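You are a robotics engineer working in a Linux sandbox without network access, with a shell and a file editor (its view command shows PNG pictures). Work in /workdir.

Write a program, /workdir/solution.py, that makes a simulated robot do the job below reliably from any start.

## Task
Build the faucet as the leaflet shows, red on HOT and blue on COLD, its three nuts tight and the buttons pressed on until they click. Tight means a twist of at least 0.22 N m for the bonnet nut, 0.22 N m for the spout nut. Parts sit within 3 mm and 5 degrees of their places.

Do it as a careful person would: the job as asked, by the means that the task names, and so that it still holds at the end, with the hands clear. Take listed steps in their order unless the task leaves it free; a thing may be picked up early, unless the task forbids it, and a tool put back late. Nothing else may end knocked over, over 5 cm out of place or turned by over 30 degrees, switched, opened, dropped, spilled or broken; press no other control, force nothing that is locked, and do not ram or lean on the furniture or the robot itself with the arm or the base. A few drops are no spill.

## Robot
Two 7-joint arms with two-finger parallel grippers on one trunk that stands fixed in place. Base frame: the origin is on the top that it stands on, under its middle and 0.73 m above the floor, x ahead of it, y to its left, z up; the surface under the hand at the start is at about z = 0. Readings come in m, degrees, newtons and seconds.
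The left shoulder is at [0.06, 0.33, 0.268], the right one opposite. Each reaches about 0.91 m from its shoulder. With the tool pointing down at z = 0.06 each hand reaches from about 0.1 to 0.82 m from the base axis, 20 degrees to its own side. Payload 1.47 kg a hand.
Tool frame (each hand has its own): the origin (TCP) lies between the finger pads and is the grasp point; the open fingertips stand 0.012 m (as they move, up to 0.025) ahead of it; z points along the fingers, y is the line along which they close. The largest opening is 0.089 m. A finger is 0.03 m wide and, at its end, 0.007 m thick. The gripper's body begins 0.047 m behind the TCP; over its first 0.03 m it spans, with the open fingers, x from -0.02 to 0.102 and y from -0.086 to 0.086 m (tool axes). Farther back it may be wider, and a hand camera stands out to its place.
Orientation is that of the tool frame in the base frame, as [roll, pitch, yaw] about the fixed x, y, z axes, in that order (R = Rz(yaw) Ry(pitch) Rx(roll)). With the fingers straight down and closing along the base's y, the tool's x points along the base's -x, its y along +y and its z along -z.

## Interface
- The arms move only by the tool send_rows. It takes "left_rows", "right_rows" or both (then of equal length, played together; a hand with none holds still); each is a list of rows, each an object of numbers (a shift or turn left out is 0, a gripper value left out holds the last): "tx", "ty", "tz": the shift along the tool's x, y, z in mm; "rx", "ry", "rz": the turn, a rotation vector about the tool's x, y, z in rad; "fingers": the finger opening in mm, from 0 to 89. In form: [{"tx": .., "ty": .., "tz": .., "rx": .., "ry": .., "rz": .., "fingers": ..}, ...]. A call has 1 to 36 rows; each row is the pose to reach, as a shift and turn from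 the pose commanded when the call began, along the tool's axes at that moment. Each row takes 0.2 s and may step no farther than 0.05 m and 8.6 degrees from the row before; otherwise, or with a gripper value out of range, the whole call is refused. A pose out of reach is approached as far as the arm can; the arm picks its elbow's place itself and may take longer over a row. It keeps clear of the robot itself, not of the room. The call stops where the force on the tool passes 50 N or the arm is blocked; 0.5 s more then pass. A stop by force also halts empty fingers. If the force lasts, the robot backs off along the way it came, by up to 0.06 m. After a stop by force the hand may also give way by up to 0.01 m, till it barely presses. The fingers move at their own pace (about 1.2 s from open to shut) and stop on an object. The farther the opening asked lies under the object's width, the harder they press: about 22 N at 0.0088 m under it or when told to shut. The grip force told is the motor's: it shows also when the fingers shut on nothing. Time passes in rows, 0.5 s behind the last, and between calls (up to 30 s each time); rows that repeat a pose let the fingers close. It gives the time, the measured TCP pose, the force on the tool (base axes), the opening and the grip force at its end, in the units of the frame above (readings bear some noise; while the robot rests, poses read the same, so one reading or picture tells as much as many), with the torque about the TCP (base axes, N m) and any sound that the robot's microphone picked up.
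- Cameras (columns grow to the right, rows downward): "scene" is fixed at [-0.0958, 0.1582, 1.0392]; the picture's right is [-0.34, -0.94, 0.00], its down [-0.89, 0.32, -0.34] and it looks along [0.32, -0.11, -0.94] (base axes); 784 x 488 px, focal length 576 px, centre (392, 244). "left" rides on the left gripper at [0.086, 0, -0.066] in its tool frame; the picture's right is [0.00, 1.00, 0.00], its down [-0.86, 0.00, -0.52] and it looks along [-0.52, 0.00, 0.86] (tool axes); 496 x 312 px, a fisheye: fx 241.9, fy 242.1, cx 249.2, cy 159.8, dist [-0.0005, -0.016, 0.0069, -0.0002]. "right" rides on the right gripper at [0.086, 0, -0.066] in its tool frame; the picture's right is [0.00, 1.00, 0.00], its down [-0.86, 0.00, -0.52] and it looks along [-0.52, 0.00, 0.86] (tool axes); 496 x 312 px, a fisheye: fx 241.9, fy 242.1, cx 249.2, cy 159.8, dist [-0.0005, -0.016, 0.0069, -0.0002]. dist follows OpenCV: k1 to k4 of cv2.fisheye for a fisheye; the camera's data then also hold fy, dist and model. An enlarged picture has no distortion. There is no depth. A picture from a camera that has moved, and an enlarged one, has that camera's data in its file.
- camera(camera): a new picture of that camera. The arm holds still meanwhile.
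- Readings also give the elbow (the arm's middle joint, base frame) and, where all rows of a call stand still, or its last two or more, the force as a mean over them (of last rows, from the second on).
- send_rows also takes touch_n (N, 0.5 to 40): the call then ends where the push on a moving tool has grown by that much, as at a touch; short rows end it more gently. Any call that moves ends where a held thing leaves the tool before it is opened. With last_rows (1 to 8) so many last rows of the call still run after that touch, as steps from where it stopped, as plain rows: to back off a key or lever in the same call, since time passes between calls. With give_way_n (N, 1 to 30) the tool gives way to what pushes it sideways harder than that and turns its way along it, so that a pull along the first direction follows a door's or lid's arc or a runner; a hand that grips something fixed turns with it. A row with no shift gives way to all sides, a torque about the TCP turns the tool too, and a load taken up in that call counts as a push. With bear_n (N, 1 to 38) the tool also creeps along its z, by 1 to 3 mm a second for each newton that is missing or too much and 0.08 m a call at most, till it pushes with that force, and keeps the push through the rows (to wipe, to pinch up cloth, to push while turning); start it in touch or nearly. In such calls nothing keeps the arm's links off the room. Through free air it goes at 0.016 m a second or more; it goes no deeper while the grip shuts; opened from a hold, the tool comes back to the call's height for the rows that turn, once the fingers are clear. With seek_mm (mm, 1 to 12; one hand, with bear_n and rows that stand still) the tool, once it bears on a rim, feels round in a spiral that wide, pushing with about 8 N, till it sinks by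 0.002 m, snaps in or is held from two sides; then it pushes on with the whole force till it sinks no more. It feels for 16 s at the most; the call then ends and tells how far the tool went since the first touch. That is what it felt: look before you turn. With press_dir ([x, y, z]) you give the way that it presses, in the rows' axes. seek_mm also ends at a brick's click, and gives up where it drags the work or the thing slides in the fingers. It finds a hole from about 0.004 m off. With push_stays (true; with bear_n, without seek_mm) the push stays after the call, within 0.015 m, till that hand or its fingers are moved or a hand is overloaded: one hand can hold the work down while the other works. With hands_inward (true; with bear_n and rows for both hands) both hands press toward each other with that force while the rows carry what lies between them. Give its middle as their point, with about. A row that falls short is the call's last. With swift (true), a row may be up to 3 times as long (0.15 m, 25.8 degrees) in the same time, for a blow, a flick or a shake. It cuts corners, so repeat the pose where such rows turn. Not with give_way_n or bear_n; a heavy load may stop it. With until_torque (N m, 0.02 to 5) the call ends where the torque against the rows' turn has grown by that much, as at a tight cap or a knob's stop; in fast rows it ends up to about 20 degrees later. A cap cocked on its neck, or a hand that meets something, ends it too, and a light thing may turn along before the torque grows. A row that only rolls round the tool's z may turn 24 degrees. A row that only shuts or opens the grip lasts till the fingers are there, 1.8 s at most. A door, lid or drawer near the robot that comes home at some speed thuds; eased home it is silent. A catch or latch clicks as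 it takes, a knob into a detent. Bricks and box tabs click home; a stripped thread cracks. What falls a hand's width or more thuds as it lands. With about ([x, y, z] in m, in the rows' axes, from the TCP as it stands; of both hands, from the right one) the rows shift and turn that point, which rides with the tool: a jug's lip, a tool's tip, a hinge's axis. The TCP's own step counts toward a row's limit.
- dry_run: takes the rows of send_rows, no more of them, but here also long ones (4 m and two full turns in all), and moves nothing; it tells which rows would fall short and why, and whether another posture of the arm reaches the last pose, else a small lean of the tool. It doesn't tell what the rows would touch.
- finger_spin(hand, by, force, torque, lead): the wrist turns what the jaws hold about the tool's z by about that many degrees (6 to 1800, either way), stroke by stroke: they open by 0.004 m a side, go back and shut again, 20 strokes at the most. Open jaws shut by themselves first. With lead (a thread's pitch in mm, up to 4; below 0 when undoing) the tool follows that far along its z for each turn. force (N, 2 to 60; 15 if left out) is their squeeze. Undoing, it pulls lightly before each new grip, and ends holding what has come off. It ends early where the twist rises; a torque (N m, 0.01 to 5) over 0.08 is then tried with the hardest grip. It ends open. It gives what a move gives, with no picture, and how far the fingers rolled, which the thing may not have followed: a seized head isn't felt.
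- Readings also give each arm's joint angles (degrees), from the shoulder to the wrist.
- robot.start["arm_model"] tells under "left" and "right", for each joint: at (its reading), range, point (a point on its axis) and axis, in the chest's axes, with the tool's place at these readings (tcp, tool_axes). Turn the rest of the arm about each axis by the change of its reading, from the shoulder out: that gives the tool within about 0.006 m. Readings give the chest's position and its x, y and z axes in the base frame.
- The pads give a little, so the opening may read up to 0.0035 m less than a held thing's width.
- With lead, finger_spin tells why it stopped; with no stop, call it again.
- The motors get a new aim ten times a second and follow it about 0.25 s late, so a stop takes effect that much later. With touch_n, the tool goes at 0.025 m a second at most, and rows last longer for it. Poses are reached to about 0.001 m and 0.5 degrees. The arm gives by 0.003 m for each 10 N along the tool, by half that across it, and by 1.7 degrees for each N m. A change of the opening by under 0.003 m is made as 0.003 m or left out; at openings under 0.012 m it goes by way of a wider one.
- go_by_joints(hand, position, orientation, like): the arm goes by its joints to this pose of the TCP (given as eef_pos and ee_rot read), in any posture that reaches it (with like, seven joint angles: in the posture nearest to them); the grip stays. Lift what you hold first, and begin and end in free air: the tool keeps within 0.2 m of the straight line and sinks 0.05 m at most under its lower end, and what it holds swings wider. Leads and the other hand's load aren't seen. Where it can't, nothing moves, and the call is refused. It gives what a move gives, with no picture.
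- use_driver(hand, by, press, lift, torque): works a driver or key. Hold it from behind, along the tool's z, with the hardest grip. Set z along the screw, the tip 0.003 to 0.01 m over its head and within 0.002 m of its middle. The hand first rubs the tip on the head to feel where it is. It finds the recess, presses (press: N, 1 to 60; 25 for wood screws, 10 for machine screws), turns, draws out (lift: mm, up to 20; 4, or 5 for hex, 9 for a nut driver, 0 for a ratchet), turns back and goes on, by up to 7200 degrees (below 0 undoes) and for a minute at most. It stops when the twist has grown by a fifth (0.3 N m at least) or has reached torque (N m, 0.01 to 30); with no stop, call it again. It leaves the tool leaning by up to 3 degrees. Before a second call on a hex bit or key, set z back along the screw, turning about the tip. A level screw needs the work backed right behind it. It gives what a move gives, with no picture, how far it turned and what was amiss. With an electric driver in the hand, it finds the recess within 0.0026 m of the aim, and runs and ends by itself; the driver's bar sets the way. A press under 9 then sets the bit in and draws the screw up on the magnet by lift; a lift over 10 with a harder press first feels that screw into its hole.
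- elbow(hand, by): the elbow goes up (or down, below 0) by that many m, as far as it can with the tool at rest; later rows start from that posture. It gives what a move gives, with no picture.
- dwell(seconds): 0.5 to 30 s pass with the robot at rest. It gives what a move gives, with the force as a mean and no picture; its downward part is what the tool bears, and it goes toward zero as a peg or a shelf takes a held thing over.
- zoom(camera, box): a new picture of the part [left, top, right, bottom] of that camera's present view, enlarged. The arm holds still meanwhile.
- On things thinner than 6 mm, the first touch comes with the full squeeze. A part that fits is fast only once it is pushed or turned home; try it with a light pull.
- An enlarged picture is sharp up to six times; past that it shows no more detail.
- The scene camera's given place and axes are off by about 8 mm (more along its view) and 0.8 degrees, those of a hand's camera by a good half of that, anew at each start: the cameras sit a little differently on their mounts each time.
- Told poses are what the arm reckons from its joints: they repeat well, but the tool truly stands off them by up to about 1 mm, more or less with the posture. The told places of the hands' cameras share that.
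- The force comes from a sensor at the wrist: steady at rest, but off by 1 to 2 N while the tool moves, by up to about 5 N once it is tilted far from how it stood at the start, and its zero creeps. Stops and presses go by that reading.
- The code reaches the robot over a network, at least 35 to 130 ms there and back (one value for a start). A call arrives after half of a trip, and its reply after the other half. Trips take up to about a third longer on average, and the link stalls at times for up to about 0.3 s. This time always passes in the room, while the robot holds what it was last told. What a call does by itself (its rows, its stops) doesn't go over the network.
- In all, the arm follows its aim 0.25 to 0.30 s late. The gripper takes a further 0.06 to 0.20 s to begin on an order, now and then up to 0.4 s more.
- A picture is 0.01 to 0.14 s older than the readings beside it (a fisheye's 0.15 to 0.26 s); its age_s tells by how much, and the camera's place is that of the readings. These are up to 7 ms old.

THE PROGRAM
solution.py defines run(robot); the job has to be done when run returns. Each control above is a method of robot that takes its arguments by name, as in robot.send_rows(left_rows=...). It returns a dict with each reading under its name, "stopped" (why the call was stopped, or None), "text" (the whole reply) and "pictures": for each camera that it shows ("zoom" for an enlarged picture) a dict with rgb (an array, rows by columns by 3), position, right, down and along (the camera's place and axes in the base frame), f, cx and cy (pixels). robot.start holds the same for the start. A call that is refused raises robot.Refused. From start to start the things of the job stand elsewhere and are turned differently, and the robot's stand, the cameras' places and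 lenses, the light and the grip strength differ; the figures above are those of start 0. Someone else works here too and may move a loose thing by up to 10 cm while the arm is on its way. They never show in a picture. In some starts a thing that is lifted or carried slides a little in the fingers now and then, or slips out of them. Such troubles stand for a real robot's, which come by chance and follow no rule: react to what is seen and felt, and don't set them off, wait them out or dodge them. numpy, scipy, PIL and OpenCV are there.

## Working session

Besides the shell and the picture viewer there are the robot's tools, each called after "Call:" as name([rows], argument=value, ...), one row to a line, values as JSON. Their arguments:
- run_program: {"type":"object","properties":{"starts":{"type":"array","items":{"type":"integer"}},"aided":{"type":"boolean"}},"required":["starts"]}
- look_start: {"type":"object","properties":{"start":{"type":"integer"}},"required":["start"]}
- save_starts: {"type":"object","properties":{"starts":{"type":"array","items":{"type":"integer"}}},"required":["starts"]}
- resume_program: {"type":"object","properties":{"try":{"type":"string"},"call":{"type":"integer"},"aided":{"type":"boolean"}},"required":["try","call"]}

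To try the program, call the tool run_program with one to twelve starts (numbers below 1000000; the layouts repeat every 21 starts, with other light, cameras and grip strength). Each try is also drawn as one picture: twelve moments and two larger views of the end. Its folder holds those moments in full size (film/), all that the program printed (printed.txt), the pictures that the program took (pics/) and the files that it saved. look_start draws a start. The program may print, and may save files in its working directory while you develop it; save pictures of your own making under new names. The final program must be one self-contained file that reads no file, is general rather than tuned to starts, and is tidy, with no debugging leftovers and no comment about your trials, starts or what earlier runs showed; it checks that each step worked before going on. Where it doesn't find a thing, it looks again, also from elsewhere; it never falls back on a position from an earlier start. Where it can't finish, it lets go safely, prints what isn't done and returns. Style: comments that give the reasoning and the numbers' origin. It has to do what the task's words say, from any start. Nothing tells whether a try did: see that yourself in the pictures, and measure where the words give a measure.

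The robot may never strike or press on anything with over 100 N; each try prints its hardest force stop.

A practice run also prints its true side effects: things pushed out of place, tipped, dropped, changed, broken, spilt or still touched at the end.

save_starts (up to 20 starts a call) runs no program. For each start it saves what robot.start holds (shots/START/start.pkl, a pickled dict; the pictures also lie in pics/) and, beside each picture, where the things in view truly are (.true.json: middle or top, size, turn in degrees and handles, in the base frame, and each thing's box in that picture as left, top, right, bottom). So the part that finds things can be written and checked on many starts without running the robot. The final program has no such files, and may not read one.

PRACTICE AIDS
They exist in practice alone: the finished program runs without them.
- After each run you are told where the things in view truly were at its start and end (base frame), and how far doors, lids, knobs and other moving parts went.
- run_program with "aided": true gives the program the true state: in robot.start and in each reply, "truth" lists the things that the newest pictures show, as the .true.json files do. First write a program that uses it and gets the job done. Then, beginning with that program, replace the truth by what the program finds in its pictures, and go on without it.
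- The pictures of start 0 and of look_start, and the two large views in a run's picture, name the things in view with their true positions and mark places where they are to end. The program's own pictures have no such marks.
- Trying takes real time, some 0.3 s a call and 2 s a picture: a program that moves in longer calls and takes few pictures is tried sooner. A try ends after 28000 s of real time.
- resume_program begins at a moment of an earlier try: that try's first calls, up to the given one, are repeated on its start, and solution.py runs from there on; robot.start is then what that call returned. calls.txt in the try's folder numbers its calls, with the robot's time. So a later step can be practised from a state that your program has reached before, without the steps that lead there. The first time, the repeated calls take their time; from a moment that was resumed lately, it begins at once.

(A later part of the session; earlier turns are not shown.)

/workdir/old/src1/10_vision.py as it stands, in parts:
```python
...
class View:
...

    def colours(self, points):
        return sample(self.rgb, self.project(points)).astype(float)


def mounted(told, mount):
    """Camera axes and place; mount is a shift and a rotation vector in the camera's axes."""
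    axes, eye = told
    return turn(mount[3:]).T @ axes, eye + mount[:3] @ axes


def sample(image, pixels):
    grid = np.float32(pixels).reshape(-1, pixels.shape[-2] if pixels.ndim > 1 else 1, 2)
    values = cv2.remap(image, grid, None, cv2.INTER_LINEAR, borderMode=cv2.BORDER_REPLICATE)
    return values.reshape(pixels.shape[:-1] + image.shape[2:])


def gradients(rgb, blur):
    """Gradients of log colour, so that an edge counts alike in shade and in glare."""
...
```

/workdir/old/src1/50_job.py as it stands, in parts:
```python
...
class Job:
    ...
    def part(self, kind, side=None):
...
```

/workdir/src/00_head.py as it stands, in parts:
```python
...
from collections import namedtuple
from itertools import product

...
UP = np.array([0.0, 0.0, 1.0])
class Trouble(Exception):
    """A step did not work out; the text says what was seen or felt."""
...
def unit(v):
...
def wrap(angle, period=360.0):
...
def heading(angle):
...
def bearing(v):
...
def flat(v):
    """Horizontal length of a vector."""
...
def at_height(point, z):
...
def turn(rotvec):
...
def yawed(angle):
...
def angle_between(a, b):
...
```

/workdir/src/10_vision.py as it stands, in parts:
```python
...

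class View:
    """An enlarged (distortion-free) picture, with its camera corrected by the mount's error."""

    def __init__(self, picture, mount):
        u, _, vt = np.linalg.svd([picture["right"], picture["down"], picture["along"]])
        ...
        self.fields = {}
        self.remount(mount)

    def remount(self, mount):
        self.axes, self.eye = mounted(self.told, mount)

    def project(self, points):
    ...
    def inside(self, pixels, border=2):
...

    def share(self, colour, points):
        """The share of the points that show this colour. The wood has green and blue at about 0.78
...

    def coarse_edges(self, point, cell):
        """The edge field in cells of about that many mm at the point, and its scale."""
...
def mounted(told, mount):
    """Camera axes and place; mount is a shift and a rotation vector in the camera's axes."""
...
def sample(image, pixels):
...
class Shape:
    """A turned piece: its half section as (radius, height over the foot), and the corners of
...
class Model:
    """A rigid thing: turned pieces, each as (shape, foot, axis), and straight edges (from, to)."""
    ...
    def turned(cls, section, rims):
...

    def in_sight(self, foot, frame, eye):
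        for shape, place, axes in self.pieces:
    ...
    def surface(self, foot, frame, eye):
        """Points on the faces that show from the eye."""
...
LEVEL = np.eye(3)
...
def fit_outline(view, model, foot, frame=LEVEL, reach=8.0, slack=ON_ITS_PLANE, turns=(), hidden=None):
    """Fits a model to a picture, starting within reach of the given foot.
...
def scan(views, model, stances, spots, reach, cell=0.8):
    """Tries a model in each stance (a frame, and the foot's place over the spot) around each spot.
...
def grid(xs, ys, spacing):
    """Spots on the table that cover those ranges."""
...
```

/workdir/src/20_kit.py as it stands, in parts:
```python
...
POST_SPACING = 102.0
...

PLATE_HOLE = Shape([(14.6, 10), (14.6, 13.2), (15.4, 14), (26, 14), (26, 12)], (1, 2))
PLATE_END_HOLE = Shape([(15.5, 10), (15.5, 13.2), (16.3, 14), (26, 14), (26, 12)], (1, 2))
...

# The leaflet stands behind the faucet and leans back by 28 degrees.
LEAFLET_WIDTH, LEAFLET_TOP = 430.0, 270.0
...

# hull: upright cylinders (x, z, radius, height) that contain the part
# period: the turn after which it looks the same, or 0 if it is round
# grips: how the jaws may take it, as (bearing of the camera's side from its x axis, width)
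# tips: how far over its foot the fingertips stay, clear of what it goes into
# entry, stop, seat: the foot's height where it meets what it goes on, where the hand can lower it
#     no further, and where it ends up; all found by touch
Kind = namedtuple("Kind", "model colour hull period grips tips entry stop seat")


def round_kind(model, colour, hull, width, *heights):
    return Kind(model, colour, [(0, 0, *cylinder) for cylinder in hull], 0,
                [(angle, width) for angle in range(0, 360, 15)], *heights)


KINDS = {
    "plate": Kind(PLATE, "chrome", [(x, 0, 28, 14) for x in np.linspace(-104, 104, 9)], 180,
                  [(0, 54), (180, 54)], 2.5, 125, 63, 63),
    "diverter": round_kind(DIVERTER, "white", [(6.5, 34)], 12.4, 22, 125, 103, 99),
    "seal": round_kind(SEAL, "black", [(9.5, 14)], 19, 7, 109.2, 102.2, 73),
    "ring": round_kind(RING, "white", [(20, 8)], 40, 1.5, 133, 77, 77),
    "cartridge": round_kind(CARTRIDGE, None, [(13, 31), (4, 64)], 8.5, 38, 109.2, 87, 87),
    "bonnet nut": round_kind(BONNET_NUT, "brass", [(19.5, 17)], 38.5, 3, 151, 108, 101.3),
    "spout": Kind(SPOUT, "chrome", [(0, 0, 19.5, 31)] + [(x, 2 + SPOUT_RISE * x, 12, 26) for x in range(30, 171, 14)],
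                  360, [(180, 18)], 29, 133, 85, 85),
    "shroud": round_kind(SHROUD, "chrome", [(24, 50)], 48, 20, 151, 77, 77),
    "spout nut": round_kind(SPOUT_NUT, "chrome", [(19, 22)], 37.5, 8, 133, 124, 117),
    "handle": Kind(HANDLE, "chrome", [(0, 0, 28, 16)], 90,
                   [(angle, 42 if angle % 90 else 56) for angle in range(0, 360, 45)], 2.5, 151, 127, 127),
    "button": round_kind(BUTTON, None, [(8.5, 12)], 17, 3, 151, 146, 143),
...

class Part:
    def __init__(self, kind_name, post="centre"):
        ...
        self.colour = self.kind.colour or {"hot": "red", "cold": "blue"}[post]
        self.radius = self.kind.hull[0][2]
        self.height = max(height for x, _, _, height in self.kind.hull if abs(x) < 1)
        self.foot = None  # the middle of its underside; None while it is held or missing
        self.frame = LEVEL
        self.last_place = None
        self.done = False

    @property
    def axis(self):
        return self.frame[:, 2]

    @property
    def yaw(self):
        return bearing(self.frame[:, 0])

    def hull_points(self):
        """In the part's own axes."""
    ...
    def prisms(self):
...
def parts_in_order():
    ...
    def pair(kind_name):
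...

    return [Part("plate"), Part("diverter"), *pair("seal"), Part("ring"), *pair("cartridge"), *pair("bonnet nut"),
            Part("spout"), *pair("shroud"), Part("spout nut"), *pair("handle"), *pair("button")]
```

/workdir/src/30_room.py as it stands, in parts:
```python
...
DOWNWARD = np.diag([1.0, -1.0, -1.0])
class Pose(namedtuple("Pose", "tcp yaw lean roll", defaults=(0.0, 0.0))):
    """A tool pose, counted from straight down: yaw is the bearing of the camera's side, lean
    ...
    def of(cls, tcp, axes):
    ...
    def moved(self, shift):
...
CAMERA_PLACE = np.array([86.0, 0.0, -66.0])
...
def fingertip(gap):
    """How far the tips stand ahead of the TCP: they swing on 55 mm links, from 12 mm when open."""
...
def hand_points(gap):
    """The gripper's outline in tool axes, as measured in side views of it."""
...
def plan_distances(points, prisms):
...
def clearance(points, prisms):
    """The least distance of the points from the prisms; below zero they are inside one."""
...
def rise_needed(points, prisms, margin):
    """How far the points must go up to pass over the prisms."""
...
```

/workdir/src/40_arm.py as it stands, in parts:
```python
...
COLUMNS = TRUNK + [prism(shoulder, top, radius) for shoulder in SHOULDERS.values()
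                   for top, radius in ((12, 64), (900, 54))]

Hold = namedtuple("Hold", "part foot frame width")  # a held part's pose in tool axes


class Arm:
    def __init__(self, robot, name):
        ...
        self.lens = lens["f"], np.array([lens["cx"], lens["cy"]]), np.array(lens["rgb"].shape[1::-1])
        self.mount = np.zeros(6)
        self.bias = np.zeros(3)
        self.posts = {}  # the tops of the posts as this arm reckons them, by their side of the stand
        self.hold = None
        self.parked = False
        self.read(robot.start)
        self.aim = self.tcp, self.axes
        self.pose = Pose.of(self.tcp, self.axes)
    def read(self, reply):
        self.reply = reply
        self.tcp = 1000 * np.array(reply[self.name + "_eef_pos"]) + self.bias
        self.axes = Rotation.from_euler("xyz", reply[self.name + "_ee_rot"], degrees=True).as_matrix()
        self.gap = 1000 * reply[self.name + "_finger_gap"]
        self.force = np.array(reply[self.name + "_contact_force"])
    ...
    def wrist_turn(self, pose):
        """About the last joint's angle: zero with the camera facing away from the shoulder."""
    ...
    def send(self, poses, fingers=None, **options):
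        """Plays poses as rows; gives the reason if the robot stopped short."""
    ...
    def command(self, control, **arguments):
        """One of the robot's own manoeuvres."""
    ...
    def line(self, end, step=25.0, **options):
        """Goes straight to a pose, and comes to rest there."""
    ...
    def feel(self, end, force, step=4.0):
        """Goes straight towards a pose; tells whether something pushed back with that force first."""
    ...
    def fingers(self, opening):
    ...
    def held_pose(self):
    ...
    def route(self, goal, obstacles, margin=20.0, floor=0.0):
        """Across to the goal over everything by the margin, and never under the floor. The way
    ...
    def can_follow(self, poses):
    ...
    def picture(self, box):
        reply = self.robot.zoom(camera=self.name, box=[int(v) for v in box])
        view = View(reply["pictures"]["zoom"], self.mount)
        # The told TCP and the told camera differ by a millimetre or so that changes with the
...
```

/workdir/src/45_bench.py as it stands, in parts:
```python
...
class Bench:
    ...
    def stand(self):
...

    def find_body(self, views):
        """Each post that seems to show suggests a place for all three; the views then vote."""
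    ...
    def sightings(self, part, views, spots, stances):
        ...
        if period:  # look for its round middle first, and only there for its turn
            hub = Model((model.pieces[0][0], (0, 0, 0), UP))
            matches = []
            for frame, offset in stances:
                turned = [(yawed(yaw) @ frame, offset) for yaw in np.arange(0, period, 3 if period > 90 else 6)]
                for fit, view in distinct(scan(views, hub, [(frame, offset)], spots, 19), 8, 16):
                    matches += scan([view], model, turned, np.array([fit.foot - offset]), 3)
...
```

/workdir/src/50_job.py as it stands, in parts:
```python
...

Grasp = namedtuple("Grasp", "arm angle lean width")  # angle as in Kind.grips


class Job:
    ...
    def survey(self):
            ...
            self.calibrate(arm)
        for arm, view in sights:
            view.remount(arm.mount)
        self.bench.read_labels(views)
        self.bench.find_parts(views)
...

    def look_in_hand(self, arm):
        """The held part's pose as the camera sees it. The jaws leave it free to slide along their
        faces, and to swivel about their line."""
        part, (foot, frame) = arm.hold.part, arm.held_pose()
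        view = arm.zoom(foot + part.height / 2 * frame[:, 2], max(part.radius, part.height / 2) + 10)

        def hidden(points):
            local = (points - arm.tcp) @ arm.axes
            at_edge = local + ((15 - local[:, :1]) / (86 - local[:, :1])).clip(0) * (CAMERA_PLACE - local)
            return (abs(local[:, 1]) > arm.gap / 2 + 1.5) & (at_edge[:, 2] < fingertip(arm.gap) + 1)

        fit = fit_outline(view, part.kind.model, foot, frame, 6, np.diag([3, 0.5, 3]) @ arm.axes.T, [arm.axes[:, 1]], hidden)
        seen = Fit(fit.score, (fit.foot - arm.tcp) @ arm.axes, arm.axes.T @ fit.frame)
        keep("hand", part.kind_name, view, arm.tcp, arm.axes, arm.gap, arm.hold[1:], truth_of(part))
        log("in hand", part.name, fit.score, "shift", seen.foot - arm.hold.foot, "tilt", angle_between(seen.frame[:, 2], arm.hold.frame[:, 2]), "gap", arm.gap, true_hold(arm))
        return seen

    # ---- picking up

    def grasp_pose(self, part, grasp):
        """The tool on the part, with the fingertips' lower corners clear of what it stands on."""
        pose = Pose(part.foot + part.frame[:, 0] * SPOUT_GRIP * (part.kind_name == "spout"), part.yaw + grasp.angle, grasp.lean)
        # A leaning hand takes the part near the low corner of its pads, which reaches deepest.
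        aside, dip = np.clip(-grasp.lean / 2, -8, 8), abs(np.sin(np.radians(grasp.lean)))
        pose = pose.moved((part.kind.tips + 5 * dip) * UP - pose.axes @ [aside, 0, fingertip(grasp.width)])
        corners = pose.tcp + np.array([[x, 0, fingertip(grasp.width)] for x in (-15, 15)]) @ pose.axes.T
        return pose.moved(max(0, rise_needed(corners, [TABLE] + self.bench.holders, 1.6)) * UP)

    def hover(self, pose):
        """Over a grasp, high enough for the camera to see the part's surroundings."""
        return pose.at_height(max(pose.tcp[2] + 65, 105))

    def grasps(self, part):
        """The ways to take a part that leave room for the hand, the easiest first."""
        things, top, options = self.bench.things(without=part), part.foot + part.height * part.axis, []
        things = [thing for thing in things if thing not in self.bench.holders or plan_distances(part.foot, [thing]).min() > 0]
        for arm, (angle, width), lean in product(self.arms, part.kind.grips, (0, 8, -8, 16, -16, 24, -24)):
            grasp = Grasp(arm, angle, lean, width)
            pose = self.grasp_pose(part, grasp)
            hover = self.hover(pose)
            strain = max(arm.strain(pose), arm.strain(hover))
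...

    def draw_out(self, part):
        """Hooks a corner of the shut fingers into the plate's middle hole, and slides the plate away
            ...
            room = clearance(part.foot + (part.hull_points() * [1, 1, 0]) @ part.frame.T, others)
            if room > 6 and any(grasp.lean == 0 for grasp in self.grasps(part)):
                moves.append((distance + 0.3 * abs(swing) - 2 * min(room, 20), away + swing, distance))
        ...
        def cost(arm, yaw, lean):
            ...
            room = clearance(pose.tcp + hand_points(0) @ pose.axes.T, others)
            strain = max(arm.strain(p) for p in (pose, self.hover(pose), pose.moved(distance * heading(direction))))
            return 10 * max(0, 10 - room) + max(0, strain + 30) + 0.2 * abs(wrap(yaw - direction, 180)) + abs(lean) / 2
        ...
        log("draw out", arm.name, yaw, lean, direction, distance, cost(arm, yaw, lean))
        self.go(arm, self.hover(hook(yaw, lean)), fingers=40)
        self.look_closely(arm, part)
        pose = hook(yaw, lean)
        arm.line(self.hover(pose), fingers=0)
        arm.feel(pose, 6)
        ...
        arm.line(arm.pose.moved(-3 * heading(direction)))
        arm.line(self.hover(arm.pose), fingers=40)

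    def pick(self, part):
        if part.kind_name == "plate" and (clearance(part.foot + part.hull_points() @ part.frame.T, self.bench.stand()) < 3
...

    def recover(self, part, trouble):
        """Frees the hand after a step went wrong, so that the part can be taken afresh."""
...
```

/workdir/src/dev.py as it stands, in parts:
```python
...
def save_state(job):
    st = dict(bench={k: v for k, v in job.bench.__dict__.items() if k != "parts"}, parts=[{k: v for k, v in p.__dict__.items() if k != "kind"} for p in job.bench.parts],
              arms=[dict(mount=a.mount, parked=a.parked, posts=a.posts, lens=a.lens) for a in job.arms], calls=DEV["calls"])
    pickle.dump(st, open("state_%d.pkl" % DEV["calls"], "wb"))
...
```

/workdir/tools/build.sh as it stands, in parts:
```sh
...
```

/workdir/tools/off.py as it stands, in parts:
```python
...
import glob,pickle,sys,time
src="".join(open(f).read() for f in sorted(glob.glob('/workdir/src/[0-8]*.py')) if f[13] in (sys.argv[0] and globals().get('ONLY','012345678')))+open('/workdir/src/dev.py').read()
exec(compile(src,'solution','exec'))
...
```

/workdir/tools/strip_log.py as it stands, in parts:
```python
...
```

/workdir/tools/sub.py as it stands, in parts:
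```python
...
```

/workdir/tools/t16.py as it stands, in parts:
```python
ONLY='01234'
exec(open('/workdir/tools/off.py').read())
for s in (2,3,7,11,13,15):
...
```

```bash
cd /workdir && cp -r src old/src2 && cat > /tmp/e1.py <<'EOF'
import sys; sys.path.insert(0,'/workdir/tools')
from sub import *
# ---- colour
sub('10_vision.py','''    """An enlarged (distortion-free) picture, with its camera corrected by the mount's error."""

    def __init__(self, picture, mount):''','''    """An enlarged (distortion-free) picture, corrected for its camera's mount and colour cast."""

    def __init__(self, picture, mount, gains):''')
sub('10_vision.py','''        self.remount(mount)

    def remount(self, mount):
        self.axes, self.eye = mounted(self.told, mount)
''','''        self.correct(mount, gains)

    def correct(self, mount, gains):
        self.axes, self.eye = mounted(self.told, mount)
        self.gains = gains
''')
cut('10_vision.py','    def share(self, colour, points):','    def coarse_edges','''    def colours(self, points):
        pixels = self.project(points)
        return sample(self.rgb, pixels)[self.inside(pixels)] if len(points) else np.zeros((0, 3))

    def share(self, colour, points):
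        """The share of the points that show this colour. The limits lie about halfway from the
        wood's colour to each paint's."""
        raw = self.colours(points)
        r, g, b = (raw * self.gains).T
        glare = raw[:, 0] > 240  # red saturates first, so that brass turns pale yellow
        grey = (g > 0.72 * r) & (g < 1.15 * r) & (b > 0.6 * r) & (b < 1.15 * g)
        match = {"red": (g < 0.6 * r) & (b > 0.45 * g) & (b < 1.3 * g), "blue": (b > r) & (g > 0.75 * r) & (b > g),
                 "black": grey & (r < 85), "white": grey & (r > 100) & (b > 0.66 * r), "chrome": grey,
                 "brass": (b < np.where(glare, 0.85, 0.57) * g) & (g > 0.66 * r) & (g < 1.15 * r)}[colour]
        return match.sum() / max(len(points), 1)

''')
sub('10_vision.py','''class View:''','''WOOD = np.array([160.0, 125.0, 83.0])  # the table's usual colour, by which each camera is balanced


class View:''')
sub('40_arm.py','''        self.mount = np.zeros(6)
''','''        self.mount, self.gains = np.zeros(6), np.ones(3)
''')
sub('40_arm.py','View(reply["pictures"]["zoom"], self.mount)','View(reply["pictures"]["zoom"], self.mount, self.gains)')
sub('40_arm.py','''Hold = namedtuple("Hold", "part foot frame width")  # a held part's pose in tool axes

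''','')
sub('dev.py','parked=a.parked,','parked=a.parked, gains=a.gains,')
# ---- kit
cut('20_kit.py','PLATE_HOLE =','# The leaflet stands behind','''PLATE_HOLE, PLATE_END_HOLE = (Shape([(r + 1.5, 0), (r, 1.5), (r, 13.2), (r + 0.8, 14), (26, 14), (26, 0)], range(4))
                              for r in (14.6, 15.5))
PLATE = Model((PLATE_HOLE, (0, 0, 0), UP), *[(PLATE_END_HOLE, (x, 0, 0), UP) for x in (-POST_SPACING, POST_SPACING)],
              edges=[((-115, y, 13), (115, y, 13)) for y in (-27, 27)]
              + [((x, -14, 13), (x, 14, 13)) for x in (-129, 129)])

SPOUT_HUB = Shape([(15.9, 0), (14.5, 1.4), (14.5, 30.2), (15.2, 31), (18.6, 31), (19.4, 29.8), (19.4, 0)], range(7))
SPOUT_RISE = 0.385  # of its tube, which points at a spot 16 mm up the hub's axis
# The tube is 9 in radius, but mirrors the table from 6.5 outward, where its clearest edges are.
SPOUT = Model((SPOUT_HUB, (0, 0, 0), UP), *[(Shape([(0, end), (r, end), (r, end - 62), (0, end - 62)]), (0, 0, 16),
                                             (1, 0, SPOUT_RISE)) for r in (6.5, 9) for end in (88, 150)])

HANDLE_HUB = Shape([(6.2, 0), (4.6, 1.5), (4.6, 15.4), (4.9, 16), (9.3, 16), (10.5, 14.4), (10.5, 1), (9.8, 0)],
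                   (0, 1, 3, 4, 5, 7))
HANDLE_ARM = Shape([(0, 28), (3.3, 28), (4.8, 26.5), (4.8, 22.5), (3.6, 20), (3.6, 12), (0, 12)], (1,))
HANDLE = Model((HANDLE_HUB, (0, 0, 0), UP), *[(HANDLE_ARM, (0, 0, 9), heading(a)) for a in (0.0, 90.0, 180.0, 270.0)])

DIVERTER = Model.turned([(0, 34), (5.2, 34), (6.2, 32.9), (6.2, 27.3), (6.2, 26.1), (6.2, 7.2), (6.2, 6), (6.2, 1.6),
                         (4.6, 0), (0, 0)], range(1, 9))
SEAL = Model.turned([(5.3, 0), (4.4, 1), (4.4, 13.4), (4.8, 14), (8.7, 14), (9.5, 12.8), (9.5, 1.6), (8.1, 0)],
                    (0, 3, 4, 5, 6, 7))
RING = Model.turned([(15.6, 0), (14.35, 1.2), (14.35, 7.2), (15.1, 8), (19.3, 8), (20, 7.2), (20, 0)], range(7))
CARTRIDGE = Model.turned([(0, 64), (3.3, 64), (4, 62.5), (4, 31), (6.6, 31), (7.5, 30), (7.5, 25.5), (12.3, 25.5),
                          (13, 24.7), (13, 22), (9.7, 22), (9.7, 1.6), (8.1, 0), (0, 0)], (1, 4, 5, 7, 8, 9, 11, 12))
BONNET_NUT = Model.turned([(16.5, 0), (15.2, 1.3), (15.2, 13), (8.1, 13), (8.1, 17), (18.4, 17), (19, 16), (19, 0)],
                          (0, 1, 3, 4, 6, 7))
SHROUD = Model.turned([(21.8, 0), (20.3, 1.5), (20.3, 46), (5.2, 46), (5.2, 50), (14, 48.6), (22.3, 45.8), (24, 43),
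                       (24, 0)], (0, 1, 4, 6, 8))
SPOUT_NUT = Model.turned([(15.7, 0), (14.3, 1.4), (14.3, 16), (0, 16), (0, 22), (10, 21.5), (16.9, 20.3), (18.3, 18.4),
                          (18.3, 0)], (0, 1, 6, 7, 8))
BUTTON = Model.turned([(5.8, 0), (4.6, 1.2), (4.6, 8), (0, 8), (0, 12), (7, 12), (8.5, 9.8), (8.5, 0)], (0, 1, 5, 6, 7))

''')
cut('20_kit.py','# hull: upright cylinders','class Part:','''# hull: upright cylinders (x, z, radius, height) that contain the part
# period: the turn after which it looks the same, or 0 if it is round
# tips: how far over its foot the fingertips stay, clear of what it goes into
# share: how much of its length a hand covers that passes it on to the other hand
# widths: between the jaws, at its top and at its foot
# entry, stop, seat: the foot's height where it meets what it goes on, where the hand can lower it
#     no further, and where it ends up; all found by touch
Kind = namedtuple("Kind", "model colour hull period tips share widths entry stop seat")
KINDS = {
    "plate": Kind(PLATE, "chrome", [(x, 0, 28, 14) for x in np.linspace(-104, 104, 9)], 180,
                  2.5, 6, (54, 54), 125, 63, 63),
    "diverter": Kind(DIVERTER, "white", [(0, 0, 6.5, 34)], 0, 22, 14, (12.4, 12.4), 125, 103, 99),
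    "seal": Kind(SEAL, "black", [(0, 0, 9.5, 14)], 0, 7, 6, (19, 19), 109.2, 102.2, 73),
    "ring": Kind(RING, "white", [(0, 0, 20, 8)], 0, 1.5, 6.5, (40, 40), 133, 77, 77),
    "cartridge": Kind(CARTRIDGE, None, [(0, 0, 9.7, 22), (0, 22, 13, 4), (0, 26, 4, 38)], 0,
                      38, 19, (8.5, 19.4), 109.2, 87, 87),
    "bonnet nut": Kind(BONNET_NUT, "brass", [(0, 0, 19.5, 17)], 0, 3, 13, (38.5, 38.5), 151, 108, 101.3),
    "spout": Kind(SPOUT, "chrome", [(0, 0, 19.5, 31)] + [(x, 2 + SPOUT_RISE * x, 12, 26) for x in range(30, 171, 14)],
                  360, 29, 0, (18, 18), 133, 85, 85),
    "shroud": Kind(SHROUD, "chrome", [(0, 0, 24, 50)], 0, 20, 26, (48, 48), 151, 77, 77),
    "spout nut": Kind(SPOUT_NUT, "chrome", [(0, 0, 19, 22)], 0, 8, 14, (37.5, 37.5), 133, 124, 117),
    "handle": Kind(HANDLE, "chrome", [(0, 0, 28, 16)], 90, 2.5, 13, (42, 42), 151, 127, 127),
    "button": Kind(BUTTON, None, [(0, 0, 8.5, 12)], 0, 3, 5, (17, 17), 151, 143.5, 143.5),
}
TOP, FOOT = 0, 1  # the ends of a part


''')
sub('20_kit.py','''        self.radius = self.kind.hull[0][2]
        self.height = max(height for x, _, _, height in self.kind.hull if abs(x) < 1)
''','''        self.radius = max(radius for _, _, radius, _ in self.kind.hull)
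        self.height = max(z + height for x, z, _, height in self.kind.hull if abs(x) < 1)
''')
sub('20_kit.py','''    @property
    def yaw(self):''','''    @property
    def middle(self):
        return self.foot + self.height / 2 * self.axis

    @property
    def yaw(self):''')
sub('20_kit.py','''*pair("seal"), Part("ring"), *pair("cartridge"), *pair("bonnet nut"),''','''*pair("seal"), *pair("cartridge"), Part("ring"), *pair("bonnet nut"),''')
open('/workdir/src/35_holds.py','w').write('''

# ---------------------------------------------------------------- ways to hold a part

class Hold(namedtuple("Hold", "part foot frame width end spare")):
    """A part's pose in tool axes, the end that the jaws cover, and how far the fingers could draw
    back and still hold it."""

    @classmethod
    def at(cls, part, axes, point, pad, width, end, spare):
        """From the tool's axes and a point, both in the part's own axes, and that point's place on
        the pads: (aside, back from the tips)."""
        return cls(part, [pad[0], 0, fingertip(width) - pad[1]] - point @ axes, axes.T, width, end, spare)

    @property
    def ready(self):
        """Whether the hand can fit the part as it holds it, leaning by 35 degrees at most."""
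        return self.end == TOP and angle_between(self.frame[:, 2], -UP) < 35

    def tool(self, foot, frame):
        """The tool's pose with the part in that pose."""
        axes = frame @ self.frame.T
        return Pose.of(foot - axes @ self.foot, axes)


def grip_angles(part):
    """Bearings of the camera's side around the part's axis at which the jaws find it square."""
    return {"plate": (0, 180), "handle": range(0, 360, 45)}.get(part.kind_name, range(0, 360, 15))


def end_hold(part, end, angle, pitch, cover=None):
    """A hold on one end: along the axis at pitch 0, and from the side at 90. The camera then is at
    that end too, out of the other hand's way."""
    kind, sideways = part.kind, abs(pitch) > 34
    width = 56 if part.kind_name == "handle" and angle % 90 == 0 else kind.widths[end]  # on two knobs, not four
    cover = cover or (kind.share if sideways or end == FOOT else part.height - kind.tips)
    if sideways:
        pad, spare = (-15, 10), 7.5
    else:  # a leaning hand takes the part near the low corner of its pads, which reaches deepest
        cover -= 5 * abs(np.sin(np.radians(pitch)))
        pad, spare = (np.clip(-pitch / 2, -8, 8), 0), cover - 3.5
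    axes = (DOWNWARD if end == FOOT else LEVEL) @ Pose(None, angle, pitch).axes
    return Hold.at(part, axes, (cover if end == FOOT else part.height - cover) * UP, pad, width, end, spare)


def tube_hold(part, roll, pitch):
    """The pads hold only 0.05 N m about the line of the jaws, so the spout is taken by its tube,
    within 21 mm of its balance point, which is 91 mm from the hub. One hand holds it for fitting
    with the camera over the hub; there is room for the other one towards the nozzle."""
    along = unit(np.array([1.0, 0.0, SPOUT_RISE]))
    if roll:
        axes, distance, end = turn(np.radians(roll) * along) @ Pose(None, 0, pitch + 21).axes, 107, FOOT
    else:
        axes, distance, end = Pose(None, 180, pitch).axes, 70, TOP
    return Hold.at(part, axes, np.array([distance, 0, 16 + SPOUT_RISE * distance]), (0, 14), 18, end, 10)


def table_holds(part):
    """The holds that a hand from above may get on a part as it lies."""
    leans, down = (0, 8, -8, 16, -16, 24, -24, 32, -32), -UP @ part.frame
    if part.kind_name == "spout":
        holds = [tube_hold(part, roll, lean) for roll in range(-120, 121, 15) for lean in leans if not 0 < abs(roll) < 45]
    else:
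        holds = []
        for end, angle in product((TOP, FOOT), grip_angles(part)):
            x, y, z = end_hold(part, end, angle, 0).frame @ down
            plumb = np.degrees(np.arctan2(x, z)) * (z < 0.99)  # the pitch at which the hand is most upright
            holds += [end_hold(part, end, angle, plumb + lean) for lean in leans if -33 < plumb + lean < 115]
    return [hold for hold in holds if abs(hold.frame[1] @ down) < 0.45 and hold.frame[2] @ down > 0.8]
''')
EOF
python3 /tmp/e1.py && grep -n "SPOUT_GRIP\|kind.grips\|remount" src/*.py
```

```text
src/50_job.py:89:            view.remount(arm.mount)
src/50_job.py:188:        pose = Pose(part.foot + part.frame[:, 0] * SPOUT_GRIP * (part.kind_name == "spout"), part.yaw + grasp.angle, grasp.lean)
src/50_job.py:203:        for arm, (angle, width), lean in product(self.arms, part.kind.grips, (0, 8, -8, 16, -16, 24, -24)):
src/50_job.py:217:                        + 0.5 * (width - min(width for _, width in part.kind.grips))
src/50_job.py:405:            arm.fingers(part.kind.grips[0][1] + 12)
```

```bash
cd /workdir && cat > /tmp/e2.py <<'EOF'
import sys; sys.path.insert(0,'/workdir/tools')
from sub import *
sub('35_holds.py','''    if sideways:
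        pad, spare = (-15, 10), 7.5
''','''    if sideways:  # the fingers' edge crosses the axis, and their tips go 10 mm past it
        cover -= 15 * abs(np.cos(np.radians(pitch)))
        pad, spare = (-15, 10), 7.5 if cover > 3.5 else -1
''')
sub('35_holds.py','-33 < plumb + lean < 115','-33 < plumb + lean < 100')
sub('50_job.py','''Grasp = namedtuple("Grasp", "arm angle lean width")  # angle as in Kind.grips

''','')
sub('50_job.py','''        for arm, view in sights:
            view.remount(arm.mount)
''','''            table = grid((120, 450), (-430, 430), 12)
            arm.gains = WOOD / np.median(np.vstack([view.colours(table) for owner, view in sights if owner is arm]), 0)
        for arm, view in sights:
            view.correct(arm.mount, arm.gains)
''')
cut('50_job.py','    def look_in_hand(self, arm):','    def draw_out','''    def look_in_hand(self, arm):
        """Measures how far the held part has slid down in the fingers."""
        hold, (foot, frame) = arm.hold, arm.held_pose()
        part = hold.part
        view = arm.zoom(foot + (part.height / 2 - 4) * frame[:, 2], max(part.radius, part.height / 2) + 14)

        def hidden(points):
            local = (points - arm.tcp) @ arm.axes
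            at_edge = local + ((15 - local[:, :1]) / (86 - local[:, :1])).clip(0) * (CAMERA_PLACE - local)
            return (abs(local[:, 1]) > arm.gap / 2 + 1.5) & (at_edge[:, 2] < fingertip(arm.gap) + 1)

        model = part.kind.model.hub() if part.kind_name == "spout" else part.kind.model
        fit = fit_outline(view, model, foot, frame, 9, np.diag([0.4, 0.4, 6]), [arm.axes[:, 1]], hidden)
        keep("hand", part.kind_name, view, arm.tcp, arm.axes, arm.gap, arm.hold[1:], truth_of(part))
        log("in hand", part.name, fit.score, "shift", (fit.foot - foot) @ arm.axes, "tilt", angle_between(fit.frame[:, 2], frame[:, 2]), "gap", arm.gap, true_hold(arm))

    # ---- picking up

    def grasp_pose(self, hold, floors):
        """The tool on a loose part, drawn back to keep the tips off what it rests on; and by how much."""
        pose = hold.tool(hold.part.foot, hold.part.frame)
        tips = [[x, side * (hold.width / 2 + 8), fingertip(hold.width)] for x in (-15, 15) for side in (-1, 1)]
        back = max(0, rise_needed(pose.tcp + tips @ pose.axes.T, floors, 1.6)) / -pose.axes[2, 2]
        return pose.moved(-back * pose.axes[:, 2]), back

    def approach(self, hold, pose):
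        """Back from a grasp, with the tips 8 mm short of the part."""
        points = hold.foot + hold.part.hull_points() @ hold.frame.T
        return pose.moved((points[abs(points[:, 0]) < 30, 2].min() - fingertip(hold.width) - 8) * pose.axes[:, 2])

    def hover(self, pose):
        """Over an approach, high enough for the camera to see the part's surroundings."""
        return pose.at_height(max(pose.tcp[2] + 35, 105))

    def grasps(self, part):
        """The ways to take a part that leave room for the hand, as (arm, hold, pose), easiest first."""
        floors, things = self.bench.around(part)
        top, options = at_height(part.middle, part.top), []
        for hold in table_holds(part):
            pose, back = self.grasp_pose(hold, floors)
            near = self.approach(hold, pose)
            hover = self.hover(near)
            strains = {arm: max(arm.strain(pose), arm.strain(hover)) for arm in self.arms}
            if back > hold.spare or min(strains.values()) > 0:
                continue
            points = np.vstack([p.tcp + hand_points(hold.width + 12) @ p.axes.T for p in (pose, near)])
            room = min(clearance(points, things), clearance(points, COLUMNS) - 4)
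            if room < 1.5 or clearance(points, floors) < 0:
                continue
            eye = hover.tcp + hover.axes @ CAMERA_PLACE
            sight = clearance(top + np.linspace(0.1, 1, 12)[:, None] * (eye - top), things + COLUMNS)
            # In degrees of lean, roughly: room for the fingers and for the camera's view count most.
            cost = (angle_between(pose.axes[:, 2], -UP) * 0.5 + abs(wrap(hold.pitch, 90)) * (0.5 + 8 / part.height)
                    + 2 * max(0, 10 - room) + np.clip(part.radius - sight, 0, 20) + 0.5 * (hold.width - part.kind.widths[hold.end])
                    + 100 * (not hold.ready) + 60 * (hold.end == TOP and not hold.ready)
                    + sum(40 for yaw in part.failed_yaws if abs(wrap(pose.yaw - yaw, 180)) < 25))
            options += [(cost + 0.2 * max(0, strain + 30) + 0.02 * abs(arm.wrist_turn(pose)) + 3 * arm.parked
                         + 0.015 * flat(pose.tcp - arm.shoulder), arm, hold, pose)
                        for arm, strain in strains.items() if strain <= 0]
        chosen = []
        for _, arm, hold, pose in sorted(options, key=lambda option: option[0]):
            if not any(arm is rival and abs(wrap(pose.yaw - other.yaw)) < 40 and abs(pose.lean - other.lean) < 12
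                       for rival, _, other in chosen):
                chosen.append((arm, hold, pose))
        return chosen

    def plan_grasp(self, part):
        grasps = self.grasps(part)[:8]
        for attempt in range(2):
            for arm, hold, pose in grasps:
                self.make_room(arm)
                if arm.can_follow(arm.route(self.hover(self.approach(hold, pose)), [TABLE] + self.bench.things()) + [pose]):
                    log("plan", part.name, arm.name, pose, "end", hold.end, "pitch", hold.pitch, [g[2] is pose for g in grasps].index(True))
                    return arm, hold, pose
            if grasps and not attempt:
                arm, _, pose = grasps[0]
                self.make_room(arm)
                self.unwind(arm, pose)
        raise Trouble("no hand can get at it")

''')
sub('50_job.py','any(grasp.lean == 0 for grasp in self.grasps(part)):','any(abs(hold.pitch) < 1 for _, hold, _ in self.grasps(part)):')
sub('50_job.py','strain = max(arm.strain(p) for p in (pose, self.hover(pose),','strain = max(arm.strain(p) for p in (pose, pose.at_height(105),')
sub('50_job.py','self.go(arm, self.hover(hook(yaw, lean)), fingers=40)','self.go(arm, hook(yaw, lean).at_height(105), fingers=40)')
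sub('50_job.py','arm.line(self.hover(pose), fingers=0)','arm.line(pose.at_height(105), fingers=0)')
sub('50_job.py','arm.line(self.hover(arm.pose), fingers=40)','arm.line(arm.pose.at_height(105), fingers=40)')
cut('50_job.py','    def pick(self, part):','    def recover(','''    def grip(self, arm, hold, foot, frame):
        """Shuts the jaws on a part that has this pose."""
        arm.fingers(0)
        log("gripped", hold.part.name, arm.gap, arm.reply[arm.name + "_finger_force"], arm.force)
        if not hold.width - 5.5 < arm.gap < hold.width + 4:  # the pads give by up to 3.5 mm, and rubber by more
            arm.fingers(hold.width + 12)
            raise Trouble("the fingers did not close on it")
        # The jaws centre the part between them, and square it to their faces.
        anchor = hold.foot[1] * np.array([0, 1, 0])
        arm.hold = hold._replace(foot=(foot - arm.tcp) @ arm.axes * [1, 0, 1] + anchor)

    def pick(self, part):
        if part.kind_name == "plate" and part.foot[2] < 5 and (
                clearance(part.foot + part.hull_points() @ part.frame.T, self.bench.stand()) < 3
                or not any(abs(hold.pitch) < 10 for _, hold, _ in self.grasps(part))):
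            self.draw_out(part)
        for _ in range(3):
            arm, hold, pose = self.plan_grasp(part)
            self.go(arm, self.hover(self.approach(hold, pose)), fingers=hold.width + 12)
            if self.look_closely(arm, part) < 5:
                break
        pose, _ = self.grasp_pose(hold, self.bench.around(part)[0])
        part.failed_yaws.append(pose.yaw)
        arm.line(self.approach(hold, pose))
        if arm.feel(pose, 8) and arm.tcp[2] > pose.tcp[2] + 2:
            log("met", arm.tcp - pose.tcp, arm.force)
            raise Trouble("the fingers met something on the way down")
        self.grip(arm, hold, part.foot, part.frame)
        part.failed_yaws, part.last_place, part.foot = [], part.foot, None
        self.look_in_hand(arm)
        arm.line(pose.moved(30 * UP), 6)
        return arm

    # ---- fitting

    def place(self, arm, part, height):
        """The point at that height on the axis of the part's post, as this arm reckons it."""
        return at_height(arm.posts[self.bench.side(part.post)], height)

    def square_yaw(self, part):
        return bearing(self.bench.frame[:, 0]) + {"plate": 90, "spout": 180}.get(part.kind_name, 0)

    def fitting_frame(self, arm):
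        """The held part's turn on its post: square to the stand, and the easiest for the arm."""
        part, things = arm.hold.part, self.bench.things() + COLUMNS
        points = hand_points(arm.hold.width + 8)
        points = points[points[:, 2] < -15]

        def cost(frame):
            pose = arm.hold.tool(self.place(arm, part, part.kind.stop), frame)
            room = clearance(pose.tcp + points @ pose.axes.T, things)
            # The posts were measured with the wrist within 70 degrees of the working yaw.
            return (max(0, abs(wrap(pose.yaw - self.working_yaw(arm))) - 45) + 20 * max(0, 10 - room)
                    + 0.3 * abs(arm.wrist_turn(pose) - arm.wrist_turn(arm.pose)) + 50 * max(0, arm.strain(pose) + 5))

        return min(map(yawed, self.square_yaw(part) + np.arange(0, 360, part.kind.period or 5)), key=cost)

    def lower(self, arm):
        """Brings the held part over its post and down as far as the hand can take it."""
        part, frame = arm.hold.part, self.fitting_frame(arm)
        kind = part.kind
        self.go(arm, arm.hold.tool(self.place(arm, part, kind.entry + 15), frame))
        self.look_in_hand(arm)
        arm.feel(arm.hold.tool(self.place(arm, part, kind.entry + 3), frame), 4)
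        goal = arm.hold.tool(self.place(arm, part, kind.stop - 1), frame)
        for attempt in range(3):
            # The spout hangs far out from the grip, where a harder push would swivel it.
            arm.feel(arm.pose.at_height(goal.tcp[2]), {"spout": 3, "button": 16}.get(part.kind_name, 6), 1.5)
            log("lowered", part.name, arm.held_pose()[0] - self.place(arm, part, 0), "force", arm.force, true_hold(arm))
            if arm.held_pose()[0][2] < kind.stop + 2 or attempt == 2:
                break
            arm.send([arm.pose] * 2, bear_n=8, seek_mm=4, press_dir=(-UP @ arm.axes).tolist())
            log("sought", part.name, arm.held_pose()[0] - self.place(arm, part, 0), "force", arm.force)
            arm.line(arm.pose.moved(UP))
        if arm.held_pose()[0][2] > kind.entry - 4:
            raise Trouble("it does not go onto its post")

    def let_go(self, arm):
        part, width = arm.hold.part, arm.hold.width
        part.foot, part.frame = arm.held_pose()
        arm.hold = None
        arm.fingers(width + 8)

    def tighten(self, arm, part):
        if angle_between(-arm.axes[:, 2], UP) > 3:  # the wrist turns about the tool's axis
            self.let_go(arm)
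            pose = Pose(self.place(arm, part, part.foot[2] + part.kind.tips + fingertip(arm.gap)), arm.pose.yaw)
            arm.line(pose.moved(4 * UP))
            arm.line(pose)
        else:
            part.foot, part.frame = arm.held_pose()
            arm.hold = None
        for _ in range(5):  # a call makes two to three of the four and a half turns
            stopped = arm.command("finger_spin", by=1440, force=15, torque=NUT_TORQUE, lead=THREAD_PITCH)
            log("spin", arm.pose, arm.gap, arm.reply[arm.name + "_ft_torque"])
            if stopped:
                return
        raise Trouble("it turns on without getting tight")

    def press(self, arm, part):
        """Presses a button on with the tips of the shut fingers."""
        arm.line(arm.pose.moved(25 * UP))
        pose = Pose(self.place(arm, part, part.kind.entry + part.height + fingertip(0) + 3), arm.pose.yaw)
        arm.line(pose, fingers=0)
        arm.fingers(0)
        arm.feel(pose.moved(-20 * UP), 25, 0.7)
        log("pressed", arm.tcp[2] - fingertip(0) - 12, arm.force)

    def confirm(self, arm, part):
        """Looks whether the part sits at its seat."""
        kind, place = part.kind, self.place(arm, part, 0)
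        arm.line(arm.pose.at_height(max(arm.tcp[2] + 40, 185)), fingers=max(arm.gap, 45))
        view = arm.zoom(at_height(place, kind.seat + 0.7 * part.height), 32 + kind.period / 12)
        frame = yawed(part.yaw)
        fit = max((fit_outline(view, kind.model, at_height(place, z), frame, 2, np.diag([0.5, 0.5, 4]), [UP] * bool(kind.period))
                   for z in np.arange(kind.seat, kind.stop + 12, 4)), key=by_score)
        keep("after", part.kind_name, view, place, frame, arm.tcp, arm.axes, arm.gap, truth_of(part))
        log("after", part.name, fit.score, fit.foot - at_height(place, kind.seat), "yaw", bearing(fit.frame[:, 0]), "paint", view.share(part.colour, kind.model.surface(fit.foot, fit.frame, view.eye)), truth_of(part))
        part.foot, part.frame, part.done = at_height(place, kind.seat), frame, True
        dev_after(self, arm, part)

    def fit(self, part):
        if part.foot is None:
            self.find(part, part.last_place if part.last_place is not None else self.bench.middle)
        arm = self.pick(part)
        arm.heard = ""
        self.lower(arm)
        if part.kind_name.endswith("nut"):
            self.tighten(arm, part)
        else:
            self.let_go(arm)
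        if part.kind_name == "button" and "snap" not in arm.heard:
            self.press(arm, part)
        self.confirm(arm, part)

''')
sub('35_holds.py','''    @property
    def ready(self):
        """Whether the hand can fit the part as it holds it, leaning by 35 degrees at most."""
        return self.end == TOP and angle_between(self.frame[:, 2], -UP) < 35
''','''    @property
    def pitch(self):
        """The angle between the fingers and the part's axis, at the end that they cover."""
        return angle_between(self.frame[:, 2], UP if self.end == FOOT else -UP)

    @property
    def ready(self):
        """Whether the hand can fit the part as it holds it."""
        return self.end == TOP and self.pitch < 34
''')
sub('10_vision.py','''    def in_sight(self''','''    def hub(self):
        """Its first piece, which is round about its axis."""
        return Model((self.pieces[0][0], (0, 0, 0), UP))

    def in_sight(self''')
sub('45_bench.py','''            hub = Model((model.pieces[0][0], (0, 0, 0), UP))
''','')
sub('45_bench.py','scan(views, hub, [','scan(views, model.hub(), [')
sub('45_bench.py','''    def find_body(''','''    def around(self, part):
        """What a loose part rests on, and everything else."""
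        things = self.things(without=part)
        under = (plan_distances(part.middle, things) < 0) & (np.transpose(things)[2] < part.top)
        return [TABLE] + list(compress(things, under)), list(compress(things, ~under))

    def find_body(''')
sub('00_head.py','import product','import compress, product')
sub('20_kit.py','''    def hull_points(self):''','''    @property
    def top(self):
        return max(top for _, _, top, *_ in self.prisms())

    def hull_points(self):''')
sub('20_kit.py','''        self.last_place = None
''','''        self.last_place = None
        self.failed_yaws = []  # of the grasps that did not get it
''')
sub('40_arm.py','''        self.reply = reply
''','''        self.reply = reply
        self.heard += reply["text"].partition("heard:")[2].partition("\\n")[0]
''')
sub('40_arm.py','''        self.parked = False
        self.read(robot.start)''','''        self.parked = False
        self.heard = ""
        self.read(robot.start)''')
open('/workdir/src/dev.py','a').write('''def dev_after(job, arm, part):
    def bore(side):
        place = at_height(arm.posts[side], 90); pose = Pose(np.zeros(3), job.working_yaw(arm), 17)
        job.go(arm, pose.moved(at_height(place, 240) - pose.axes @ CAMERA_PLACE))
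        keep("bore", part.name, arm.zoom(place, 18), side, place, truth_of(part))
    if part.name == "hot seal": bore(1); bore(-1)
    if part.name in ("spout", "spout nut", "cold button"):
        spout = job.bench.named("spout")[0]; foot = job.place(arm, spout, 85); frame = yawed(job.square_yaw(spout))
        job.go(arm, Pose(at_height(foot + frame @ [90, 0, 0], 250), job.working_yaw(arm)))
        view = arm.zoom(foot + frame @ [75, 0, 45], 100)
        keep("spout", part.name, view, foot, frame, truth_of(spout))
        log("SPOUT", job.square_yaw(spout), truth_of(spout))
''')
EOF
python3 /tmp/e2.py && python3 - <<'EOF'
import pickle
s=pickle.load(open('/workdir/shots/0/start.pkl','rb')); print(s.keys()); print(s['text'][:200])
EOF
cat tools/t10.py; sed -n '/def recover/,$p' src/50_job.py
```

```text
dict_keys(['stopped', 'text', 'clock', 'left_eef_pos', 'left_ee_rot', 'left_contact_force', 'left_ft_torque', 'left_finger_gap', 'left_finger_force', 'left_joint angles', 'left_elbow', 'right_eef_pos', 'right_ee_rot', 'right_contact_force', 'right_ft_torque', 'right_finger_gap', 'right_finger_force', 'right_joint angles', 'right_elbow', 'chest position', 'chest axes', 'pictures', 'arm_model'])
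clock: 0.0
left_eef_pos: [0.3474, 0.1809, 0.3972]
left_ee_rot: [180.0, 0.0, 180.0]
left_contact_force: [0.0, 0.0, 0.0]
left_ft_torque: [0.0, 0.0, 0.0]
left_finger_gap: 0.0887
left_finger_force: 0.1
le
exec(open('/workdir/tools/off.py').read())
class Fake:
    start=pickle.load(open('/workdir/shots/0/start.pkl','rb'))
for run in SURVEYS:
    job=Job(Fake); job.bench=b=bench_of(run); K,T=survey_of(run); out=[]; t=time.time()
    for p in b.parts:
        g=job.grasps(p)
        if p.kind_name=='plate': out.append('plate clear %.0f'%clearance(p.foot+p.hull_points()@p.frame.T,b.stand()))
        if not g: out.append(p.name+' NONE')
        elif g[0].lean: out.append('%s %s %d (%d)'%(p.name,g[0].arm.name[0],g[0].lean,len(g)))
        p.foot=None
    print(run,'%.0fs'%(time.time()-t),out)
    def recover(self, part, trouble):
        """Frees the hand after a step went wrong, so that the part can be taken afresh."""
        for arm in self.arms:
            if arm.hold:
                part.last_place = arm.held_pose()[0]
                if isinstance(trouble, Dropped):
                    log("DROPPED", part.name, part.last_place, arm.pose)
                    arm.hold = None
                    self.robot.dwell(seconds=2)
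                    keep_scene(self, arm, part)
                else:
                    raise trouble

    def build(self):
        self.survey()
        for part in self.bench.parts:
            for attempt in range(5):
                try:
                    self.fit(part)
                    break
                except Trouble as trouble:
                    print(part.name + ":", trouble)
                    self.recover(part, trouble)
            if not part.done:
                raise Trouble("the " + part.name + " could not be fitted")
```

```bash
cd /workdir && cat > tools/t10.py <<'EOF'
exec(open('/workdir/tools/off.py').read())
class Fake:
    start=pickle.load(open('/workdir/shots/0/start.pkl','rb'))
for run in SURVEYS:
    job=Job(Fake); job.bench=b=bench_of(run); out=[]; t=time.time()
    old=["plate","diverter","hot seal","cold seal","ring","hot cartridge","cold cartridge"]
    P={p.name:(q.foot,q.frame) for p,q in zip([[x for x in b.parts if x.name==n][0] for n in old],b.parts)}
    for p in b.parts:
        if p.name in P: p.foot,p.frame=P[p.name]
    for p in b.parts:
        g=job.grasps(p)
        if p.kind_name=='plate': out.append('plate clear %.0f'%clearance(p.foot+p.hull_points()@p.frame.T,b.stand()))
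        if not g: out.append(p.name+' NONE')
        elif g[0][1].pitch>1: out.append('%s %s %d (%d)'%(p.name,g[0][0].name[0],g[0][2].lean,len(g)))
        p.foot=None
    _print(run,'%.0fs'%(time.time()-t),', '.join(out))
EOF
OMP_NUM_THREADS=1 python3 tools/t10.py
cat > src/dev_run.py <<'EOF'


_run, _fit = run, Job.fit
def fit(self, part):
    save_state(self); log("=====", part.name); return _fit(self, part)
Job.fit = fit
def build(self):
    self.survey()
    for part in self.bench.parts:
        if part.kind_name in ("handle", "button") and not [p for p in self.bench.named("cartridge") if p.post == part.post][0].done: continue
        for attempt in range(3):
            try:
                self.fit(part); break
            except Trouble as trouble:
                print(part.name + ":", trouble)
                if "nowhere" in str(trouble): break
                for arm in self.arms:
                    if arm.hold and not isinstance(trouble, Dropped): arm.hold = None; arm.fingers(80); part.foot = None
                self.recover(part, trouble)
Job.build = build
def run(robot): _run(Counting(robot))
EOF
tools/build.sh dev_run
```

```text
023_start0 7s plate clear 39, plate NONE, diverter l -16 (22), hot seal r -7 (34), cold seal r -16 (17), cold cartridge l -16 (13), ring r -16 (2)
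023_start1 6s plate clear -10, plate NONE, diverter l -24 (9), hot seal r -7 (21), cold seal r -24 (9), hot cartridge l -24 (10), cold cartridge l -24 (7), cold bonnet nut l -7 (22), hot shroud r -24 (8)
023_start2 6s plate clear -20, plate NONE, diverter l -7 (29), hot seal r -24 (9), cold seal r -7 (22), cold cartridge l -7 (25)
023_start4 6s plate clear 42, diverter l -24 (10), hot seal r -24 (10), cold seal r 16 (4), hot cartridge l -16 (18), cold cartridge l -24 (9), cold bonnet nut l -7 (21), hot shroud r -7 (25)
024_start3 7s plate clear 28, diverter l -7 (25), hot seal r -7 (25), cold seal r -24 (8), hot cartridge l -7 (27), cold cartridge l -7 (18), hot handle l 7 (8)
024_start5 6s plate clear -0, plate NONE, diverter l -16 (10), hot seal r -7 (21), cold seal r -16 (5), hot cartridge l -16 (18), cold cartridge l -16 (12), hot shroud r -7 (21), cold handle l -7 (10)
024_start7 6s plate clear 15, plate r -24 (3), diverter l -7 (24), hot seal r -24 (11), cold seal r -16 (11), cold cartridge l -16 (20), cold shroud r -7 (18)
024_start9 5s plate clear -4, plate NONE, diverter l -24 (11), hot seal r -24 (11), cold seal r -7 (22), hot cartridge l -16 (20), cold cartridge l -24 (9), hot bonnet nut l -7 (16), cold shroud r -24 (9)
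024_start11 7s plate clear 30, plate NONE, diverter l -7 (22), hot seal r -7 (32), cold seal r -7 (22), cold cartridge l -16 (19)
024_start13 8s plate clear 14, plate NONE, cold seal r -16 (24), cold cartridge l -7 (29), cold shroud r -24 (11)
024_start15 7s plate clear 28, plate NONE, diverter l -7 (28), hot seal r -7 (20), cold seal r -16 (22), cold cartridge l -16 (16)
024_start17 7s plate clear -2, plate NONE, diverter l -7 (30), hot seal r -7 (23), cold cartridge l -16 (20), cold shroud r -24 (9)
```

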